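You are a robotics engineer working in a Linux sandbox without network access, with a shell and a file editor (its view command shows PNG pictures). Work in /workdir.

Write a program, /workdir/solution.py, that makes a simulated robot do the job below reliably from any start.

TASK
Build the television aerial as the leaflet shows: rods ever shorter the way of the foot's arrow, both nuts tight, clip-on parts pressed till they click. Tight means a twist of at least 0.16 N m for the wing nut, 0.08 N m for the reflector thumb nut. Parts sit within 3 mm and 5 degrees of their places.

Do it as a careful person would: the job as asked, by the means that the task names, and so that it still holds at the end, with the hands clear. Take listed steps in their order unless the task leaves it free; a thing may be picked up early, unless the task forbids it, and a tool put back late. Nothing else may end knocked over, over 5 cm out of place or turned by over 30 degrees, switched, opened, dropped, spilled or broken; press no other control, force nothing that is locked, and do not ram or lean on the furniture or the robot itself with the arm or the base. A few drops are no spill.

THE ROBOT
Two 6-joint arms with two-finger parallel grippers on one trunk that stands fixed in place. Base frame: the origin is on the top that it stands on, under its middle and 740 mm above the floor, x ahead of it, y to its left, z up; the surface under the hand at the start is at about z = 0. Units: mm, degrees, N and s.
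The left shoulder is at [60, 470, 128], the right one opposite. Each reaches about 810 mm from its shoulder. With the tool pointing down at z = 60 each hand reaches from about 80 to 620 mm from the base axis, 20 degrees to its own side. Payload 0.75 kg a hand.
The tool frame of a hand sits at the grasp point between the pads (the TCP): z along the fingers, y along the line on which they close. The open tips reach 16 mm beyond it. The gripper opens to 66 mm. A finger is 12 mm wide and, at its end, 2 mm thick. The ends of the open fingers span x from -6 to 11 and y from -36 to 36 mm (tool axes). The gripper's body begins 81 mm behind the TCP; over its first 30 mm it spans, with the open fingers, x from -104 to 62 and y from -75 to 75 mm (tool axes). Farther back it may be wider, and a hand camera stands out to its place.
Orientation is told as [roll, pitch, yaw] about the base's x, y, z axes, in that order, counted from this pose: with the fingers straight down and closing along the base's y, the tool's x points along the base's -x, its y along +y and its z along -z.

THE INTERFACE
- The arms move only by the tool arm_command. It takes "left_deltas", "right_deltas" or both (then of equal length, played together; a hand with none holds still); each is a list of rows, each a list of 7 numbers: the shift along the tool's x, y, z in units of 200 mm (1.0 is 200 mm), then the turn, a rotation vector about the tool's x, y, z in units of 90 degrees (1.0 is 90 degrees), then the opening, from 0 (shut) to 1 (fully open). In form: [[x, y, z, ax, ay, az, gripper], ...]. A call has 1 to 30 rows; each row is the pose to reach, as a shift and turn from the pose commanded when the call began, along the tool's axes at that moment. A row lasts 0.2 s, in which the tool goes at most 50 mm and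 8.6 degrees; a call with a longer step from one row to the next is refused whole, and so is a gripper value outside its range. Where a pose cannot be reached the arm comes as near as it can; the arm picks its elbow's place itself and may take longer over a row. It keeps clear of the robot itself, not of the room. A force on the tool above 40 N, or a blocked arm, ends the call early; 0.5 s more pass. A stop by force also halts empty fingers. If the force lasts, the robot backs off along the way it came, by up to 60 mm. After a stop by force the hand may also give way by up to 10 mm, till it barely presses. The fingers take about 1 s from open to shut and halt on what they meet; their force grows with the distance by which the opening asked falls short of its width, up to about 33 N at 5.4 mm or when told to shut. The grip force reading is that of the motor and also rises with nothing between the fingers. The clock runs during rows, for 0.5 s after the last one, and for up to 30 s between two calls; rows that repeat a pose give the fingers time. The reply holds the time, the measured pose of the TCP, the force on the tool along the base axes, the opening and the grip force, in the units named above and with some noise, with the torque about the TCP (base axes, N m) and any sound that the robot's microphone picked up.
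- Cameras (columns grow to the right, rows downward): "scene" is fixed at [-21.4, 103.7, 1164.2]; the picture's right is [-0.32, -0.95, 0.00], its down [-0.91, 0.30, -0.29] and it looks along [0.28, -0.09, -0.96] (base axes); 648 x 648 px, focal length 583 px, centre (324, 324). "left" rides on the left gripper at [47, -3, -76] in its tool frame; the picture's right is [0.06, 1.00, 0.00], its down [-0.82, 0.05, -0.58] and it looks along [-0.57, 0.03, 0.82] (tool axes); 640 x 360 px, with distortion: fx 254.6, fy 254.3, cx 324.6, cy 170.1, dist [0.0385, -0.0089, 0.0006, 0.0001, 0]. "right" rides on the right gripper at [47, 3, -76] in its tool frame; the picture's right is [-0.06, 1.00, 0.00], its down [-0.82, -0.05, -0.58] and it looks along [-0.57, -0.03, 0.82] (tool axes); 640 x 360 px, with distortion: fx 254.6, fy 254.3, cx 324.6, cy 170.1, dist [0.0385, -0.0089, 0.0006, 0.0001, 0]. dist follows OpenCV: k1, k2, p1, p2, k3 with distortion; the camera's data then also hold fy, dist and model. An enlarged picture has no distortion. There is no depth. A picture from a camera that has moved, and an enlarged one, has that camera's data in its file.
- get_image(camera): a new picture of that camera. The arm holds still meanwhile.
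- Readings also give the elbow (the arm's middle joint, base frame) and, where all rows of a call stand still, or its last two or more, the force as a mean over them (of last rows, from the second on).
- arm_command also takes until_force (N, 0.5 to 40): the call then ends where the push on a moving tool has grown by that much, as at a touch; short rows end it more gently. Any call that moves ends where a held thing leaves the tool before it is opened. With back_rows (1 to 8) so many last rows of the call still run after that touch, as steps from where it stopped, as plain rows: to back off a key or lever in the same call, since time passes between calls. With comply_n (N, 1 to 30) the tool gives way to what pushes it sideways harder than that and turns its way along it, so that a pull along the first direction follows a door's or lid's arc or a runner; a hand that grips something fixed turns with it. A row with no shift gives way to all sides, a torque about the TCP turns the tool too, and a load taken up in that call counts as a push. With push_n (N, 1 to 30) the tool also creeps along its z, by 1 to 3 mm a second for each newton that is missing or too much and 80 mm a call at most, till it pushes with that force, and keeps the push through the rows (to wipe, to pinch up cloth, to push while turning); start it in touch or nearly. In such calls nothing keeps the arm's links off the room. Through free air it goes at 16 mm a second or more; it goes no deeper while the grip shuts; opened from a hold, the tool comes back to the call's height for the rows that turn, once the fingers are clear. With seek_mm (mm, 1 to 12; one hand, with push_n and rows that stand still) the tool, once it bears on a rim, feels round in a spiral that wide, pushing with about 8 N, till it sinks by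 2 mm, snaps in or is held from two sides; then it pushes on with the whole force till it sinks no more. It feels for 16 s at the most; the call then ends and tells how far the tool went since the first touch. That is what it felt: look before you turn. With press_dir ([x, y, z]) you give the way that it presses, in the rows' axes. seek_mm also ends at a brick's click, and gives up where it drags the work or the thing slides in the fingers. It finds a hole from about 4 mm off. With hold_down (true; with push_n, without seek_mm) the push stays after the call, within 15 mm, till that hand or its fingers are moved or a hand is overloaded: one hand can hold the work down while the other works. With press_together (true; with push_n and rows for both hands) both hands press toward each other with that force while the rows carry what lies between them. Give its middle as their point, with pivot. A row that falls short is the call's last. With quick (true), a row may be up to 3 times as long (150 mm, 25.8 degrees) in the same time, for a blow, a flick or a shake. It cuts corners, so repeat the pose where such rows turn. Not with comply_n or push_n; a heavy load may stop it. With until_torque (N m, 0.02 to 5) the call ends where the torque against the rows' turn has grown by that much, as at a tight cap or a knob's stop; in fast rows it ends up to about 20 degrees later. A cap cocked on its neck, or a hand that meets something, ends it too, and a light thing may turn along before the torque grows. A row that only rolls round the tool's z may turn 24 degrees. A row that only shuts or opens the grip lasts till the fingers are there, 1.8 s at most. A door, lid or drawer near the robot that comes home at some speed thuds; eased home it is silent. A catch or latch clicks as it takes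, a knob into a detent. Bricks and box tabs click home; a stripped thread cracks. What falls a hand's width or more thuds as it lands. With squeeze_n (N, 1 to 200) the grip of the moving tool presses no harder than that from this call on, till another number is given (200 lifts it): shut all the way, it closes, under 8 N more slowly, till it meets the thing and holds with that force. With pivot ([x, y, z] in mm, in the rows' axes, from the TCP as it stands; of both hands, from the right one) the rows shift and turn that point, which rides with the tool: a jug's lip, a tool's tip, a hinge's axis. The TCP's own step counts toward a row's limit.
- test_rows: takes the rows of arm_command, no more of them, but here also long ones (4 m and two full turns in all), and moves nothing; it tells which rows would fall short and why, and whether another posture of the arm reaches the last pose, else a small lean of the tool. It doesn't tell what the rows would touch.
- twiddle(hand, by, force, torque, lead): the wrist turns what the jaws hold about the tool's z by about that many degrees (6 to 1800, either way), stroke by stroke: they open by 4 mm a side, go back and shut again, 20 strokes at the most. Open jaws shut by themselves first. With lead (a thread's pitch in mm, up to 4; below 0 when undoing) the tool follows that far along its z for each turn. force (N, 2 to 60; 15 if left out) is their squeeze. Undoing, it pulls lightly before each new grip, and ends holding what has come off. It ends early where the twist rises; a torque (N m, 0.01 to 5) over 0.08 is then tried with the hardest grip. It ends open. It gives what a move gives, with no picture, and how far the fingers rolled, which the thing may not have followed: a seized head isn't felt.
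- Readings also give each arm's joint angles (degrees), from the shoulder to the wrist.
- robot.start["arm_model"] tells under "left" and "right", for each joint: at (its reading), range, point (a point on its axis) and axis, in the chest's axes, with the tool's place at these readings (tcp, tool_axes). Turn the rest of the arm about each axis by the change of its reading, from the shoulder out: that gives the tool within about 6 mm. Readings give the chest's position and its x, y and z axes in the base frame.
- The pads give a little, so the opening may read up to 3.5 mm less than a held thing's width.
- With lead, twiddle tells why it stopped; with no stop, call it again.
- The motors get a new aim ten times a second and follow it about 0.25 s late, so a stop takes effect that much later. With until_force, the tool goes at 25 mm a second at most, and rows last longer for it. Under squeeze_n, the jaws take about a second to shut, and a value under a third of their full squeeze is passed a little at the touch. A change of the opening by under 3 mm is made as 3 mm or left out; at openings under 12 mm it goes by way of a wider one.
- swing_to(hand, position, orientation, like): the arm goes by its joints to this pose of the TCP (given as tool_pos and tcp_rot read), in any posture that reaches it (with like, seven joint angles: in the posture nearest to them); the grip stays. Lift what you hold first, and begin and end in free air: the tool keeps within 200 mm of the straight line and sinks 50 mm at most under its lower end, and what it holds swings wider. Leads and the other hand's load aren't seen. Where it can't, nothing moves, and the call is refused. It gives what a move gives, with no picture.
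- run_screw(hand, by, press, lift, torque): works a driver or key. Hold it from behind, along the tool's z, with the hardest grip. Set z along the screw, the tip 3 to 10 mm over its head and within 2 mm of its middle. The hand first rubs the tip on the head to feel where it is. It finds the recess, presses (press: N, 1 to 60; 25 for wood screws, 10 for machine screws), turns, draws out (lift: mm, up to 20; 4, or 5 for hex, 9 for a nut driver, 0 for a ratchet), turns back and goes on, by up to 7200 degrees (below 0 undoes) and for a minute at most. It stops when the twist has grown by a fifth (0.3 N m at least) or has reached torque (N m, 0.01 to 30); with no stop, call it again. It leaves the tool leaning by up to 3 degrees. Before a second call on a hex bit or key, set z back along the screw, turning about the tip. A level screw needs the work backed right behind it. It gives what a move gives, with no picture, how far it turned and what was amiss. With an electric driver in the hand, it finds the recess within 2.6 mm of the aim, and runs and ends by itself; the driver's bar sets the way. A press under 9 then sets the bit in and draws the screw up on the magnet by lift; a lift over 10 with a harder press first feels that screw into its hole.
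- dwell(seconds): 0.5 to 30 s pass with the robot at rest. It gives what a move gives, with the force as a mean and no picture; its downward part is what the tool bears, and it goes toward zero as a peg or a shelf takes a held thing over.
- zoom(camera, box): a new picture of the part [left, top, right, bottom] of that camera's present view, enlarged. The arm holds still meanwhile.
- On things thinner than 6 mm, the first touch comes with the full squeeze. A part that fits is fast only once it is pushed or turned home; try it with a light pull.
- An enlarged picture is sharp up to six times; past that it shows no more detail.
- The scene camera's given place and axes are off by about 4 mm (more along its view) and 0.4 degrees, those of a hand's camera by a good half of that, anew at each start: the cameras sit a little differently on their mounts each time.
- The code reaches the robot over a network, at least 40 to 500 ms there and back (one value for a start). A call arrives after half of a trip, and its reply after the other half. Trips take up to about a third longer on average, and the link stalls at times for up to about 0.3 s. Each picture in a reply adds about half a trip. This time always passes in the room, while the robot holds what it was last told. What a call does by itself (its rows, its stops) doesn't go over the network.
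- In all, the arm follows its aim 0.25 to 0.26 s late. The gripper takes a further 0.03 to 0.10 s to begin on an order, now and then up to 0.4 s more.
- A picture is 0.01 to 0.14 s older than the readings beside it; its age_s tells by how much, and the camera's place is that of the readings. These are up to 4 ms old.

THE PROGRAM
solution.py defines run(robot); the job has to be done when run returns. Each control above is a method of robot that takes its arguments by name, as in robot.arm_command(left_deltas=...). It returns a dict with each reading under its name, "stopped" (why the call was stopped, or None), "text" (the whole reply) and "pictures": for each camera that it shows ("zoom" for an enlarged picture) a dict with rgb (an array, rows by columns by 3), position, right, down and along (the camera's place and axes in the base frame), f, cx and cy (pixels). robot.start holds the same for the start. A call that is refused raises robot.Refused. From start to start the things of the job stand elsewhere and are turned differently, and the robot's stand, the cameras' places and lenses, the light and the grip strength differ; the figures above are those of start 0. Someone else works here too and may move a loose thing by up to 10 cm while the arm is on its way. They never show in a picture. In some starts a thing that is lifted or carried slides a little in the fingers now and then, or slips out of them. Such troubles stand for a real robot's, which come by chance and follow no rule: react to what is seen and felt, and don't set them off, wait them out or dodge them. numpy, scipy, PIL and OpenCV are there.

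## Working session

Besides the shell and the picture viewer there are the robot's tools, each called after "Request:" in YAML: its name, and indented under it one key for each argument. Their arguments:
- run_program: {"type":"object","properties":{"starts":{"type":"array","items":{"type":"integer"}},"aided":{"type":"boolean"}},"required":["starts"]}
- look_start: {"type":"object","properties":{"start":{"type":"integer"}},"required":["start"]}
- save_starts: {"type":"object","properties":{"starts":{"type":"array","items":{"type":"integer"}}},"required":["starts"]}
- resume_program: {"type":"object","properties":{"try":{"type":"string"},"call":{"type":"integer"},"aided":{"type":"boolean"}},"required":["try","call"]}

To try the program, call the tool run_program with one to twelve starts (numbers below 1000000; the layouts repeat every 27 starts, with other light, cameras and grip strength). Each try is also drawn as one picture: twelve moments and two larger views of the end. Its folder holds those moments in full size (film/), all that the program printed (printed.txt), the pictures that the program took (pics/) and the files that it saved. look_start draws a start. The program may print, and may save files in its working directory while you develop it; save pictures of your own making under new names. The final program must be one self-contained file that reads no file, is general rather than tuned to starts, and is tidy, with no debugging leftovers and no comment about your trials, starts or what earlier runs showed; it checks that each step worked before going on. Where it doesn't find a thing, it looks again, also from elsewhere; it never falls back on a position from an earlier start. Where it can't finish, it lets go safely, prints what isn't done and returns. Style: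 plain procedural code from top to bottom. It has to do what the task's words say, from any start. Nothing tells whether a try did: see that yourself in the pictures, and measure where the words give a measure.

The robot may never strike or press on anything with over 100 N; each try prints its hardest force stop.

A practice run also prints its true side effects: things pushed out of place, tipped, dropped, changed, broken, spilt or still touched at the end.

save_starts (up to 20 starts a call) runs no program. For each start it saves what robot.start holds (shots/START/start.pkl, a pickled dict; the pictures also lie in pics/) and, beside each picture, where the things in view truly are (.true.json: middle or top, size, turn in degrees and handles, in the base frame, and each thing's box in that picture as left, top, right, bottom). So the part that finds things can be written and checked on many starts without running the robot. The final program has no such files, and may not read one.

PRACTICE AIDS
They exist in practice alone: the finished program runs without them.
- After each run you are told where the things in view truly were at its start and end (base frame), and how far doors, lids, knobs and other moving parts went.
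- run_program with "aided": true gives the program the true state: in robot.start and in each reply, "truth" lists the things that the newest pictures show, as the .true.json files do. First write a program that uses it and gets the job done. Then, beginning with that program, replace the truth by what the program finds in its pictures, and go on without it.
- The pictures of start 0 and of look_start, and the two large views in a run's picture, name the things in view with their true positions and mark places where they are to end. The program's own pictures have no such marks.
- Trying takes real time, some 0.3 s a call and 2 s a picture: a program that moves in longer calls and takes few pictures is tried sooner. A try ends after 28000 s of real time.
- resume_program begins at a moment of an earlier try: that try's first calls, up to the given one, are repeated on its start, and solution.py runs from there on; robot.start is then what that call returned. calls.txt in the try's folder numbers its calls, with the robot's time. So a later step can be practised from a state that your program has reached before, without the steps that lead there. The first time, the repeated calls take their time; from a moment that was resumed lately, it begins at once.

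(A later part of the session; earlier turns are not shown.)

```bash
cd /workdir; cat src/80_plan.py src/85_measure.py src/88_handle.py
```

```text
# ---------------------------------------------------------------- planning how a part is taken, turned and brought

PAD = np.array([3.0, 0.0, 16.0])   # the middle of the fingers' ends, in the tool's frame
STAND_OFF = 45.0                   # how far back along its fingers a hand begins and ends a grasp
LEANS = np.arange(0, 360, 10)
ALL_ROUND = [rot(EZ, angle) @ EX for angle in range(0, 180, 30)]
# A pinch: the point between the pads, the way they close, the width there, how far the tips reach past the point,
# and the most that the hand may lean when the part is fitted in this hold.
PINCHES = {"mast": [((0, 0, 60), EX, 20, 6, 60), ((0, 0, 45), EX, 20, 6, 60), ((0, 0, 60), EY, 20, 6, -1),
                    ((0, 0, 97), EY, 22, 4, 30)],
           "boom": [((x, 0, -4.5), EY, 15, 3.5, 30) for x in (-30, 30)] + [((x, 0, -7.5), EZ, 15, 4, 95) for x in (-75, 64)],
           "clamp": [((0, 0, -2), EY, 22, 3.5, 30), ((0, 0, -1), EX, 30, 3, -1)],
           "wing nut": [((0, 0, 5.5), EY, 13.8, 3.5, 0), ((0, 0, 12), EX, 36, 3, -1)],
           "reflector": [((-34, 0, 78), EX, 12, 8, 20), ((-34, 0, 63), EY, 14.6, 4, 60), ((-10, 0, -3), EY, 22, 4, 40)],
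           "thumb nut": [((0, 0, 9.5), axis, 16.1, 3, 30) for axis in ALL_ROUND],
           "dipole": [((0, 0, 17), EX, 38, 6, 30), ((0, 0, 19.5), EY, 44, 3, -1)],
           "balun": [((0, 0, 22), axis, 9.4, 4, 30) for axis in ALL_ROUND],
           "lid": [((0, 0, -2), EX, 43.1, 3.5, 30), ((0, 0, -2), EY, 49.1, 3.5, 30)],
           "cap": [((0, 0, 9.5), axis, 16, 4, 30) for axis in ALL_ROUND],
           **{colour: [((0, 0, 6.5), EX, 14, 4.5, 20)] + [((x, 0, -5), EY, 21.9, 2.5, -1) for x in (-4, 4)] for colour in RODS}}
# The ways in which a part may be put down, and by how many degrees it may be off them when it is let go.
RESTS = {"mast": ([ON_SIDE, ON_SIDE.T], 0), "boom": ([UPRIGHT], 0), "clamp": ([UPRIGHT, ON_SIDE, ON_SIDE.T, ON_END], 10),
         "wing nut": ([UPRIGHT, ON_SIDE], 20), "reflector": ([UPRIGHT], 0), "thumb nut": ([UPRIGHT, ON_SIDE], 10),
         "dipole": ([UPRIGHT], 0), "balun": ([UPRIGHT], 20), "lid": ([UPRIGHT, ON_SIDE], 0), "cap": ([UPRIGHT, ON_SIDE], 20),
         **{colour: ([UPRIGHT, ON_END, ON_END.T], 10) for colour in RODS}}
HOLDS = {}   # name -> all the ways to hold that part


def holds_of(name):
    """Every pinch at every lean and either way round, for each hand; "T" is the tool's pose in the part's frame."""
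    if name not in HOLDS:
        part, holds = [body_at(np.eye(4), SHAPES[name])], []
        for (point, axis, width, bite, most), sign, lean in itertools.product(PINCHES[name], (1, -1), LEANS):
            along = rot(axis, lean) @ (EY if axis[2] else -EZ)
            T = frame(point, sign * axis, along) @ pose(bite * EZ - PAD)
            clear = all(clearance(finger_bodies(T @ pose(-back * EZ), width + 5), part, 1) >= 1 for back in (0, 8, 20))
            holds.append({"T": T, "point": np.array(point, float), "width": width,
                          "clear": clear and clearance([body_at(T, PALM)], part, 4) >= 4,
                          "fits": -along[2] >= np.cos(np.radians(max(most, 0) + 1)) and most >= 0})
        HOLDS[name] = [dict(hold, hand=hand) for hand in HANDS for hold in holds]
    return HOLDS[name]


def reach_costs(name, poses):
    """For each pose of the part and each hold, how awkward that is; infinite out of reach or too near the bench."""
    holds = holds_of(name)
    costs = np.full((len(poses), len(holds)), np.inf)
    tips = np.vstack([apply(b["T"], b["shape"]["corners"]) for b in finger_bodies(np.eye(4), 20, FINGERTIPS)])
    for hand in HANDS:
        index = np.array([i for i, hold in enumerate(holds) if hold["clear"] and hold["hand"] == hand])
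        tools = poses[:, None] @ np.array([holds[i]["T"] for i in index])
        rows, columns = np.nonzero(tools[..., 2, 2] < 0.1)
        tools = tools[rows, columns]
        room = np.minimum(*(joint_room(joints_for(hand, pose(rise * EZ) @ tools @ pose(-back * EZ)))
                            for rise, back in ((0, 0), (10, STAND_OFF))))
        palm, tip = ((tools[:, 2, :3] @ corners.T).min(1) + tools[:, 2, 3] for corners in (PALM["corners"], tips))
        cost = 1.2 * np.arccos(np.minimum(-tools[:, 2, 2], 1)) + 0.15 * np.maximum(12 - room, 0) + 0.1 * np.maximum(25 - palm, 0)
        good = (room > 0.5) & (palm > 5) & (tip > support_height(apply(np.eye(4), poses[rows, :3, 3])) - 8)
        costs[rows[good], index[columns[good]]] = cost[good]
    return costs


def finger_room(name, T, hold, obstacles):
    """How far each finger can stand off the part at T while the hand comes and goes; None if it cannot."""
    tool, part = T @ hold["T"], [body_at(T, SHAPES[name])]
    for room in (6, 4, 2.5):
        width = hold["width"] + 2 * room
        if (hand_fits(hold["hand"], tool, hold["width"], obstacles, 0.6, 5)
                and all(hand_fits(hold["hand"], tool @ pose(-back * EZ), width, obstacles, 0.6 + back / 10, 5)
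                        for back in (0, 10, 25, STAND_OFF))
                and clearance(finger_bodies(tool, width), part, 1) >= 1):
            return room
    return None


def lifts_free(name, T, obstacles):
    """Whether the part at T can go straight up."""
    above = [body for body in obstacles if body is not WORLD["board"] and body is not WORLD["tray"]]
    return all(clearance([body_at(shifted(T, rise * EZ), SHAPES[name])], above, 0) >= 0 for rise in (4, 8, 12, 17, 23, 30, 40))


def free_spots(name):
    """Spots of the bench with much room round them: two for both hands and two on each side."""
    grid = np.array([(x, y, 0.0) for x in range(110, 481, 15) for y in range(-510, 511, 15)])
    ring = 22 * np.array([rot(EZ, angle) @ EX for angle in range(0, 360, 45)])
    heights = support_height((grid[:, None] + ring).reshape(-1, 3)).reshape(len(grid), -1)
    grid[:, 2] = heights[:, 0]
    points = np.vstack([apply(b["T"], b["shape"]["probes"]) for b in standing(name) + robot_stands()])
    points = points[(points[:, 2] > 10) & (points[:, 2] < 250)]
    room = np.minimum(cKDTree(points[:, :2]).query(grid[:, :2])[0], 130) * (np.ptp(heights, axis=1) < 1)
    reach = np.array([np.linalg.norm((grid - SHOULDER[hand])[:, :2], axis=1) for hand in HANDS])
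    spots = []
    for worth in (room - np.maximum(reach.max(0) - 490, 0), *(room - 0.4 * np.abs(r - 380) for r in reach)):
        for _ in range(2):
            spots.append(grid[np.argmax(worth)])
            worth[np.linalg.norm(grid - spots[-1], axis=1) < 70] = -np.inf
    return spots


def bench_poses(name, rests):
    """Poses in which the part can be put down on free spots."""
    shape, poses = SHAPES[name], []
    for spot, rest, yaw in itertools.product(free_spots(name), rests, range(0, 360, 30)):
        R = rot(EZ, yaw) @ rest
        T = pose(spot - R @ (shape["centre"] * [1, 1, 1] if name != "reflector" else [-15, 0, 0]), R)
        T[2, 3] += spot[2] - lowest(body_at(T, shape))
        poses.append(T)
    return poses


def lies_free(name, T, obstacles):
    """Whether the part can be put down at T, clear of all else and on one level."""
    points = apply(T, SHAPES[name]["probes"])
    low = points[points[:, 2] < points[:, 2].min() + 12]
    return (np.ptp(support_height(low)) < 1 and lifts_free(name, T, obstacles)
            and clearance([body_at(shifted(T, 12 * EZ), SHAPES[name])], obstacles, 10) >= 10)


def best_legs(costs, first_goal, slack):
    """The cheapest way from pose 0 to a goal, as legs (from pose, hold, to pose, hold that the hand stands as there)."""
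    to_go = np.where(np.arange(len(costs)) >= first_goal, 0.0, np.inf)
    holds, rounds = np.arange(costs.shape[1]), []
    for _ in range(4):
        options = costs + to_go[:, None]
        options[0] = np.inf
        ends, value, stands = options.argmin(0), options.min(0), holds.copy()
        on_bench = options[:first_goal].argmin(0), options[:first_goal].min(0)
        for steps in range(-slack // 10, slack // 10 + 1):
            other = holds - holds % len(LEANS) + (holds + steps) % len(LEANS)
            better = on_bench[1][other] + 0.25 * steps ** 2 < value
            ends[better], stands[better] = on_bench[0][other][better], other[better]
            value[better] = on_bench[1][other][better] + 0.25 * steps ** 2
        totals = costs[:first_goal] + value
        to_go = np.r_[totals.min(1) + 3, to_go[first_goal:]]
        rounds.append((totals.argmin(1), ends, stands))
    legs, at = [], 0
    while np.isfinite(to_go[0]) and at < first_goal:
        best, ends, stands = rounds.pop()
        legs.append((at, best[at], ends[best[at]], stands[best[at]]))
        at = legs[-1][2]
    return legs


def plan(name, goals, fitting, obstacles, shunned=()):
    """The first leg of the best way to bring the part to one of the goals, by way of the bench if need be; or None."""
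    holds, (rests, slack) = holds_of(name), RESTS[name]
    for between_poses in ([], None):
        poses = np.array([WORLD[name]["T"], *(bench_poses(name, rests) if between_poses is None else []), *goals])
        costs, first_goal, rooms = reach_costs(name, poses), len(poses) - len(goals), {}
        costs[0, list(shunned)] += 2
        if fitting:
            costs[first_goal:] = np.where([hold["fits"] for hold in holds], 2 * costs[first_goal:], np.inf)
        while legs := best_legs(costs, first_goal, slack):
            stops = [stop for leg in legs for stop in (leg[:2], leg[2:]) if stop not in rooms]
            if not stops:
                at, hold, to, stands = legs[0]
                return {"name": name, "index": hold, "hold": holds[hold], "room": rooms[at, hold], "last": len(legs) == 1,
                        "to": poses[to], "stands": holds[stands], "room there": rooms[to, stands], "legs": len(legs)}
            at, hold = stops[0]
            if at > 0 and not (fitting and at >= first_goal) and not lies_free(name, poses[at], obstacles):
                costs[at] = np.inf
                continue
            rooms[at, hold] = finger_room(name, poses[at], holds[hold], obstacles)
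            costs[at, hold] += {6: 0, 4: 0.3, 2.5: 1, None: np.inf}[rooms[at, hold]]
    return None


def place_of(name, turn=0):
    parent, place = STEPS[name][:2]
    return WORLD[parent]["T"] @ pose(place, rot(EZ, turn))


def places_of(name):
    return [place_of(name, turn) for turn in range(0, 360, STEPS[name][2])]


# ---------------------------------------------------------------- measuring from close by

FITTED = ["foot"]   # what has been built so far; each of its parts knows its "seat" on the one under it


def shows(view, body):
    local = apply(inv(view["camera"]["T"]), middle(body))
    off = np.abs(project(view, local) - view["size"] / 2) - view["size"] / 2
    return local[2] < body["shape"]["radius"] or off.max() * local[2] < 1.3 * body["shape"]["radius"] * view["f"]


def observe(views, loose=None, search=0.0):
    """Corrects the hands' poses, their grips and the aerial's pose by the views, and that of one loose part."""
    cameras = {view["camera"]["hand"]: view["camera"] for view in views}
    bodies = [body for body in WORLD.values() if any(shows(view, body) for view in views)]
    held, nodes, ties, before = [arm["held"] for arm in ARM.values()], [], [], []
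    for hand, camera in cameras.items():
        arm = ARM[hand]
        nodes.append(camera)
        ties.append(tie(None, camera, 1.5, 0.4, modelled_pose(hand, arm["q"], arm["model"]) @ arm["mount"]))
        if arm["held"]:
            pads = {"T": camera["T"] @ inv(arm["mount"]) @ pose(PAD)}
            nodes += [pads, WORLD[arm["held"]]]
            ties += [tie(camera, pads, (2, 0.5, 2), (2, 6, 2)), tie(pads, nodes[-1], 0.01, 0.01)]
    for name, body in WORLD.items():
        if name == loose:
            ties.append(resting_tie(name))
        elif name == "foot":
            ties.append(tie(None, body, (1.5, 1.5, 0.02), (0.02, 0.02, 1)))
        elif name in FITTED:
            play = 1.0 if name == "mast" else 0.4
            ties.append(tie(WORLD[STEPS[name][0]], body, play, 1.5 * play, body["seat"]))
        elif name not in held and any(body is b for b in bodies):
            ties.append(tie(None, body, 0.8, min(2, 50 / body["shape"]["radius"])))
            before.append((body, body["T"]))
        else:
            continue
        nodes.append(body)
    fit(views, bodies, nodes, ties, WORLD.values(), search, rounds=(12, 7, 4, 3), most=500)
    for body, T in before:
        body["T"] = T
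    for hand, camera in cameras.items():
        arm = ARM[hand]
        tool = camera["T"] @ inv(arm["mount"])
        arm["trim"] = tool @ inv(modelled_pose(hand, arm["q"], arm["model"]))
        if arm["held"]:
            arm["grip"] = inv(tool) @ WORLD[arm["held"]]["T"]
        update_pose(hand)


def resting_tie(name):
    """A part that lies nearly flat on one level lies quite flat there."""
    body = WORLD[name]
    T, upward = body["T"], np.argmax(np.abs(body["T"][2, :3]))
    axis, points = T[:3, upward] * np.sign(T[2, upward]), apply(T, body["shape"]["probes"])
    ground = support_height(points[points[:, 2] < points[:, 2].min() + 9])
    if name == "mast" or axis[2] < np.cos(np.radians(8 if body["shape"]["radius"] < 60 else 2)) or np.ptp(ground) > 1:
        return rest_tie(body)
    flat = pose(middle(body), rot(np.cross(axis, EZ), np.degrees(np.arccos(min(axis[2], 1))))) @ pose(-middle(body)) @ T
    rise = ground[0] - lowest(body_at(flat, body["shape"]))
    up = np.arange(3) == upward
    return tie(None, body, np.where(up, 0.4, 6), np.where(up, 10, 0.5), shifted(flat, rise * EZ)) if abs(rise) < 3 else rest_tie(body)


def part_views(camera, body):
    """Enlarged views that cover the part, and last a wide one."""
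    shape = body["shape"]
    length = shape["high"] - shape["low"]
    count = int(length.max() / 110) + 1
    steps = (np.arange(count) - (count - 1) / 2)[:, None] * np.eye(3)[np.argmax(length)] * length.max() / count
    size = np.linalg.norm(length) + 25 if count == 1 else 130
    aims = [aim for aim in apply(body["T"], shape["centre"] + steps) if unit(apply(inv(camera["T"]), aim))[2] > 0.62]
    return [hand_view(camera, aim, size) for aim in aims] + [hand_view(camera, middle(body), max(260, 2.3 * shape["radius"]))]


def like_before(name, T, before):
    """Of the poses in which the part looks as at T, the nearest to the one before; a round one has its x axis level."""
    turn = 180 if name == "wing nut" else STEPS[name][2] if name in STEPS else 360
    if name in ROUND:
        x = np.cross(T[:3, 2], EZ) if abs(T[2, 2]) < 0.9 else before[:3, 0]
        T = frame(T[:3, 3], np.cross(T[:3, 2], x), T[:3, 2])
    return min((T @ pose(R=rot(EZ, angle)) for angle in range(0, 360, max(turn, 180))), key=lambda twin: gap(twin, before)[1])


def inspect(name):
    """Looks from close by at where a loose part is thought to lie. Tells whether it is there."""
    body, known = WORLD[name], standing(name)
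    aim, far = middle(body), 170 + 0.45 * body["shape"]["radius"]
    for hand in sorted(HANDS, key=lambda hand: np.linalg.norm(aim - SHOULDER[hand])):
        if ARM[hand]["held"] or not go_and_look(hand, aim, (far, far + 50), (65, 50)):
            continue
        views = part_views(hand_camera(hand), body)
        whole = views[0] if len(views) == 2 else views[-1]
        found = recognise([whole], name, [(whole, apply(body["T"], LOOKS[name][1]))], known, also=[body["T"]])
        if found["score"] < 0.9:
            del WORLD[name]
            look_for([dict(views[-1], area=(aim - 170, aim + 170))], [name])
            return False
        WORLD[name] = found
        observe(views, name)
        if name == "boom":
            found["T"] = best_twin(views[:-1], found, known)
        found["T"] = like_before(name, found["T"], body["T"])
        return True
    raise Trouble(f"no camera gets a look at the {name}")


def search(name):
    """Looks for a part all over the bench: with the fixed camera, and then with the hands'."""
    for hand in HANDS:
        rest(hand)
    look_for([dict(scene_view(), area=(BENCH.min(0), BENCH.max(0)))], [name])
    aims = [np.array([x, y, 10.0]) for x in (60, 230, 400) for y in range(-680, 600, 170)]
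    while aims and name not in WORLD:
        aim = aims.pop(0)
        hand = "left" if aim[1] > 0 else "right"
        if go_and_look(hand, aim, (250, 320), (75, 55)):
            look_for([dict(hand_view(hand_camera(hand), aim, 260), area=(aim - 200, aim + 200))], [name])


def locate(name):
    """Makes sure of how a loose part lies now."""
    for _ in range(8):
        if name not in WORLD:
            search(name)
        if name not in WORLD:
            break
        place = middle(WORLD[name])
        if inspect(name):
            return
        REJECTED.append((name, place))
    raise Trouble(f"the {name} is not to be found")


def station(hand, aim, subjects, coming=()):
    """Takes the free hand to where its camera sees the subjects round the aim well, and from aside of the other one."""
    obstacles = [*WORLD.values(), *fixtures(), *arm_bodies(OTHER[hand]), *coming]
    screens = [*WORLD.values(), *arm_bodies(OTHER[hand])]
    other = unit((ARM[OTHER[hand]]["T"] @ ARM[OTHER[hand]]["mount"])[:3, 3] * [1, 1, 0] - aim * [1, 1, 0])
    groups = [apply(body["T"], body["shape"]["probes"]) for body in subjects]
    groups = [points[np.argsort(np.linalg.norm(points - aim, axis=1))[:90:2]] for points in groups]
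    worth, ranked = {}, []
    for order, T in enumerate(viewpoints(hand, aim, (180, 230, 290), (15, 28, 42))):
        eye = (T @ ARM[hand]["mount"])[:3, 3]
        key = tuple(np.round(eye))
        if key not in worth:
            seen = min(in_sight(eye, points, screens).mean() for points in groups)
            aside = 1 - (unit((eye - aim) * [1, 1, 0]) @ other) ** 2
            worth[key] = (0.05 + seen) * (0.4 + aside) * (1.4 - unit(eye - aim)[2]) / (100 + np.linalg.norm(eye - aim))
        ranked.append((worth[key] / (1 + order / 1000), T))
    set_fingers(hand, FULL_WIDTH)
    for _, T in sorted(ranked, key=lambda entry: -entry[0])[:150]:
        if hand_fits(hand, T, FULL_WIDTH, obstacles, 25, 25) and find_route(hand, ARM[hand]["goal"], joints_for(hand, T)):
            travel(hand, T)
            return
    raise Trouble(f"the {hand} camera has no place to watch from")


def close_look(aim, size=60, hands=HANDS, search=0.0):
    cameras = [hand_camera(hand) for hand in hands]
    observe([hand_view(camera, aim, zoomed) for camera in cameras for zoomed in (size, 3.5 * size)], search=search)


# ---------------------------------------------------------------- taking, putting down and fitting

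def pad_point(hand):
    return apply(ARM[hand]["T"], PAD)


def check_grip(hand):
    """Raises Trouble, and forgets the part, if the fingers are no longer as far apart as it is wide."""
    arm = ARM[hand]
    if not -4.5 < arm["width"] - arm["hold"]["width"] < 3:
        raise Trouble(f"the {arm['held']} is not in the fingers")


def pick_up(leg):
    name, hold = leg["name"], leg["hold"]
    hand, body = hold["hand"], WORLD[leg["name"]]
    arm, opening = ARM[hand], hold["width"] + 2 * leg["room"]
    above = body["T"] @ hold["T"] @ pose(-STAND_OFF * EZ)
    set_fingers(hand, FULL_WIDTH if hand_fits(hand, above, FULL_WIDTH, standing() + fixtures(), 8) else opening)
    travel(hand, above)
    before = body["T"]
    observe(part_views(hand_camera(hand), body), name, search=4)
    if body["matched"] < 0.55 or gap(before, body["T"])[0] > 10:
        body["T"] = before
        raise Trouble(f"the {name} does not lie as it did")
    body["T"] = like_before(name, body["T"], before)
    set_fingers(hand, opening)
    tool = body["T"] @ hold["T"]
    settle(hand, tool @ pose(-14 * EZ), 0.8, 2.0, axis=tool[:3, 2])
    settle(hand, tool, 0.8, 0.8, axis=tool[:3, 2], tries=4)
    set_fingers(hand, 0)
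    arm.update(held=name, hold=hold, grip=inv(hold["T"]))
    check_grip(hand)
    move(hand, shifted(tool, 40 * EZ), 4.0)
    check_grip(hand)
    camera = hand_camera(hand)
    observe([hand_view(camera, pad_point(hand), size) for size in (60, 220)], search=3)


def let_go(hand, room):
    """Opens the fingers and draws the hand back along them."""
    arm = ARM[hand]
    arm["held"] = None
    set_fingers(hand, arm["hold"]["width"] + 2 * room)
    move(hand, arm["T"] @ pose(-STAND_OFF * EZ), 5.0)


def put_down(leg):
    name, hand = leg["name"], leg["hold"]["hand"]
    arm, shape = ARM[hand], SHAPES[name]
    tool = leg["to"] @ leg["stands"]["T"]
    tool = shifted(tool, EZ * (lowest(body_at(leg["to"], shape)) - lowest(body_at(tool @ arm["grip"], shape))))
    travel(hand, shifted(tool, 35 * EZ))
    check_grip(hand)
    settle(hand, shifted(tool, 5 * EZ), 2.0, 1.0)
    move(hand, shifted(tool, -1.5 * EZ), 1.5)
    let_go(hand, leg["room there"])
    WORLD[name]["T"] = leg["to"]


def over_place(hand, turn, height):
    """The tool's pose that has the held part so high over its place."""
    arm = ARM[hand]
    return place_of(arm["held"], turn) @ pose(height * EZ) @ inv(arm["grip"])


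def offset(name, turn):
    """Where the part is, as seen from its place."""
    return inv(place_of(name, turn)) @ WORLD[name]["T"]


def line_up(hand, turn, height):
    """Brings the held part to stand right over its place, going by both cameras."""
    arm = ARM[hand]
    name = arm["held"]
    for attempt in range(6):
        close_look(apply(place_of(name, turn), STEPS[name][3] * EZ), search=4 * (attempt == 0))
        off = offset(name, turn)
        if np.linalg.norm(off[:2, 3]) < 0.5 and abs(off[2, 3] - height) < 2 and gap(off, np.eye(4))[1] < 1.5:
            return
        settle(hand, over_place(hand, turn, height), 0.35, 1.0, point=arm["grip"][:3, 3])
        check_grip(hand)


def bring_to_place(leg):
    name, hand = leg["name"], leg["hold"]["hand"]
    parent, _, _, entry = STEPS[name]
    turn = round(np.degrees(rotvec(inv(place_of(name)) @ leg["to"])[2]) / 30) * 30
    travel(hand, over_place(hand, turn, entry + 14))
    check_grip(hand)
    seated = over_place(hand, turn, 0)
    station(OTHER[hand], apply(place_of(name), entry * EZ), [WORLD[name], WORLD[parent]],
            finger_bodies(seated, FULL_WIDTH) + [body_at(seated, PALM)])
    line_up(hand, turn, entry + 3)
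    return turn
```

```bash
cd /workdir; cat exp/harness.py exp/t1.py tools/build.py; cat dims.json
```

```text
# ================= development harness (not part of the final program)
import pickle, time, traceback, os, json, sys, functools
np.set_printoptions(precision=2, suppress=True, linewidth=200)
DEV = {"n": 0, "pic": 0}
LOG = open("log.txt", "w", buffering=1)
def log(*a): print(f"[{DEV['n']}]", *a, file=LOG)
class Proxy:
    def __init__(s, robot): s.r = robot; s.start = robot.start; s.Refused = robot.Refused
    def __getattr__(s, name):
        def call(**k):
            DEV["n"] += 1
            r = getattr(s.r, name)(**k)
            if name not in ("zoom", "get_image"):
                extra = {a: b for a, b in r.items() if not a.startswith(("left_", "right_", "chest", "left joints", "right joints")) and a not in ("text", "pictures", "clock", "truth") and b}
                if extra: log("   !", name, extra)
                DEV["text"] = r["text"]
            return r
        return call
def checkpoint(label):
    world = {k: {a: b for a, b in v.items() if a != "shape"} for k, v in WORLD.items()}
    pickle.dump(dict(n=DEV["n"], world=world, arm=ARM, scene=SCENE, light=LIGHT, rejected=REJECTED, fitted=FITTED), open(f"ck_{label}.pkl".replace(" ", "_"), "wb"))
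    log("checkpoint", label)
def restore(path, robot):
    d = pickle.load(open(path, "rb")); RIG["robot"] = robot
    WORLD.clear(); WORLD.update({k: dict(v, shape=SHAPES[k]) for k, v in d["world"].items()})
    for h in HANDS: ARM[h].clear(); ARM[h].update(d["arm"][h])
    SCENE.update(d["scene"]); LIGHT.update(d["light"]); REJECTED[:] = d["rejected"]; FITTED[:] = d["fitted"]; DEV["n"] = d["n"]
def drawn(view, bodies):
    im = (255 * (np.clip(view["image"][..., ::-1], 0, 255) / 255.) ** 0.7).astype(np.uint8).copy()
    for b in bodies:
        if shows(view, b):
            for u, v in np.round(outline(view, b, list(WORLD.values()), 1200)[1]).astype(int): im[v, u] = (255, 0, 255)
    return im
def brief(v):
    if isinstance(v, np.ndarray) and v.shape == (4, 4): return f"T{v[:3,3].round(1)}"
    if isinstance(v, dict): return f"leg({v['name']},{v['hold']['hand']},w{v['hold']['width']},room {v['room']},legs {v['legs']})" if "legs" in v else "{..}"
    if isinstance(v, (list, tuple)) and len(v) and isinstance(v[0], (dict, np.ndarray)): return f"[{len(v)}]"
    return str(np.round(v, 2) if isinstance(v, (float, np.ndarray)) else v)
def traced(name):
    f = globals()[name]
    def g(*a, **k):
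        log(">", name, *map(brief, a), *(f"{x}={brief(y)}" for x, y in k.items()))
        try: r = f(*a, **k)
        except Trouble as e: log("<", name, "TROUBLE", e); raise
        if r is not None: log("<", name, brief(r))
        return r
    globals()[name] = g
_observe = observe
def observe(views, loose=None, search=0.0):
    for b in WORLD.values(): b["seen"] = 0
    old = {k: b["T"] for k, b in WORLD.items()}; tools = {h: ARM[h]["T"] for h in HANDS}; grips = {h: ARM[h].get("grip") for h in HANDS}
    _observe(views, loose, search)
    hands = sorted({v["camera"]["hand"] for v in views})
    log("  observe", " ".join(f"{h} d{ARM[h]['T'][:3,3]-tools[h][:3,3]}/{gap(tools[h],ARM[h]['T'])[1]:.1f}" for h in hands),
        " ".join(f"{k}:{b['matched']:.2f}x{b['seen']}" for k, b in WORLD.items() if b["seen"]),
        f"moved {middle(WORLD[loose])-apply(old[loose],SHAPES[loose]['centre'])}/{gap(old[loose],WORLD[loose]['T'])[1]:.1f}" if loose else "")
    for h in hands:
        if ARM[h]["held"]:
            n = ARM[h]["held"]; e = ARM[h]["grip"] @ ARM[h]["hold"]["T"]
            log("     grip", apply(e, PAD) - PAD, np.degrees(rotvec(e)), "width", ARM[h]["width"])
    ims = [cv2.resize(drawn(v, WORLD.values()), (640, 358)) for v in views][:4]
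    ims += [ims[0] * 0] * (len(ims) % 2)
    cv2.imwrite(f"o{DEV['n']:04d}.jpg", np.vstack([np.hstack(ims[i:i + 2]) for i in range(0, len(ims), 2)]))
_settle = settle
def settle(hand, T, across=0.45, along=1.2, point=(0, 0, 12), axis=EZ, tries=10):
    n = DEV["n"]; r = _settle(hand, T, across, along, point, axis, tries)
    log("  settle", r, DEV["n"] - n, "calls, miss", apply(ARM[hand]["T"], point) - apply(T, point), f"{gap(T, ARM[hand]['T'])[1]:.1f} bias", ARM[hand]["bias"], "F", ARM[hand]["force"])
    return r
_offset = offset
def offset(name, turn):
    r = _offset(name, turn); log("  offset", name, r[:3, 3], np.degrees(rotvec(r))); return r
def begin(robot):
    robot = Proxy(robot)
    if os.path.exists("/workdir/resume.txt"):
        restore(open("/workdir/resume.txt").read().strip(), robot); return True
    connect(robot); return False
def finish():
    log("cpu", round(time.process_time())); print("calls", DEV["n"], "cpu", round(time.process_time()))
for _n in "travel inspect search plan pick_up put_down station line_up let_go set_fingers".split(): traced(_n)
def state(hand):
    a = ARM[hand]; log("   q-sent", a["q"] - a["sent"] - a["bias"], "F", a["force"], "M", a["torque"], "w", a["width"])
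def simple(name):
    for i in range(4):
        locate(name)
        leg = plan(name, places_of(name), True, standing(name) + fixtures())
        pick_up(leg)
        if leg["last"]: break
        put_down(leg)
    hand = leg["hold"]["hand"]; turn = bring_to_place(leg); checkpoint("over_" + name)
    entry = STEPS[name][3]
    for h in (entry - 3, 0, -4):
        move(hand, over_place(hand, turn, h), 1.5); offset(name, turn); state(hand)
    close_look(apply(place_of(name), entry * EZ)); offset(name, turn)
    let_go(hand, leg["room there"])
    WORLD[name]["seat"] = pose(STEPS[name][1], rot(EZ, turn)); FITTED.append(name)
    close_look(apply(place_of(name), entry * EZ)); offset(name, turn)
    if name == "mast" and turn: WORLD[name]["T"] = WORLD[name]["T"] @ pose(R=rot(EZ, 180)); WORLD[name]["seat"] = pose(STEPS[name][1])
    checkpoint(name)
def run(robot):
    try:
        if not begin(robot): survey(); checkpoint("survey")
        log(missing())
        for name in ("mast", "boom", "clamp"):
            if name not in FITTED: simple(name)
    except Exception: traceback.print_exc(); traceback.print_exc(file=LOG)
    finish()
"""build.py [extra.py ...]: concatenates src/*.py (dims baked in) and the extra files into solution.py"""
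import sys,glob,re,json
D=json.load(open('/workdir/dims.json'))
def bake(m):
    v=round(float(D.get(m.group(1),m.group(2))),1); return str(int(v)) if v==int(v) else str(v)
s=''.join(open(f).read() for f in sorted(glob.glob('/workdir/src/*.py'))+sys.argv[1:])
s=re.sub(r"P\('(\w+)', *(-?[\d.]+)\)",bake,s)
compile(s,'solution.py','exec'); open('/workdir/solution.py','w').write(s); print(len(s.splitlines()),'lines')
{"g_x1": 18.23317968282601, "g_y0": 2.654287531438574, "f_x0": -1.3878453772433534, "f_x1": 8.73691577519864, "f_y0": -0.36997141009986945, "f_y1": 0.23832275173887774, "g_x0": -14.903472344666934, "g_y1": 19.674459952760696, "rest_top": 20, "rest_w": 14, "rk0": 240, "rk1": 445, "rky": 45, "dr0": -338, "dr1": -302, "dry": 20, "rr0": -423, "rr1": -367, "mh_x": -255, "mh_y": -111.5, "mh_a": 11, "mh_b": 16.6, "mh_c": 9, "mh_h": 18, "bd_x": 899.4, "bd_y": 339.4, "foot_t": 11.7, "sock_o": 30.6, "sock_i": 22.9, "ar0": 50, "ar1": 80, "ar2": 11, "ar3": 100, "sock_c": 26.2, "p0": -120, "p1": -55, "p2": 44, "p3": 84, "p4": 124, "p5": 164, "p6": 202, "boom_hole": 5.5, "stud": -170, "stud_h": 9.3, "stud_d": 3.8, "peg_h": 2, "peg_d": 3.6, "cl_web": 3, "cl_w": 22, "cl_leg": 8, "ch_in": 15.5, "ch_cw": 1.7, "ch_ch": 1.7, "cl_hole": 5.5, "rf_back": -40, "rf_web": 3.7, "rf_w": 22, "rf_z0": 14, "rf_z1": 47, "rf_z2": 80, "rf_x": -34, "rf_front": 10, "rf_leg": 12, "rf_p0": -40, "rf_p1": -28, "rf_pw": 14.6, "rf_top": 88.5, "rf_hole": 4.4, "rf_d": 5.9, "bl_t": 1.8, "bl_hex": 11.5, "bl_neck": 26.6, "bl_hd": 6.5, "bl_x": 31.2, "bl_y": 37.1, "bl_d": 9.4, "bl_top": 31, "bl_e": 4.2, "bl_cx": 11.7, "bl_c0": 10, "bl_c1": 15.8, "bl_cz": 5.5, "mast_low": 92, "mast_seat": 96, "mast_rim": 102, "mast_w": 22, "mast_in": 15.5, "mast_top": 121, "bolt_d": 4.4, "w0x": 6, "w0z": 1.5, "w1x": 17, "w1z":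 8.3, "w2x": 18, "w2z": 16, "w3x": 11, "w3z": 17, "w4x": 5, "w4z": 9, "hub_h": 9, "hub_d": 13.8, "w_hole": 5.6, "wing_t": 3, "rod_z": 8.7, "rod_w": 21.9, "rod_leg": 12, "rod_top": 12.8, "rod_d": 5.7, "th_c": 4, "th_cd": 11, "th_h": 14, "th_d": 16.1, "th_hole": 4.5, "dp_floor": 7, "dp_rim": 24, "dp_z": 11.5, "dp_x": 11, "dp_r": 102, "dp_d": 5.8, "dp_l": 30, "dp_w": 22, "dp_leg": 12, "dp_web": 3.5, "dp_wall": 3, "ld_top": 2.4, "ld_skirt": 7.4, "ld_x": 43.1, "ld_y": 49.1, "ld_hole": 10.3, "cap_d": 16, "cap_h": 14.9, "cap_top": 17, "cap_e": 11.6, "cap_hole": 10.0}# NOTES (keep up to date)
```

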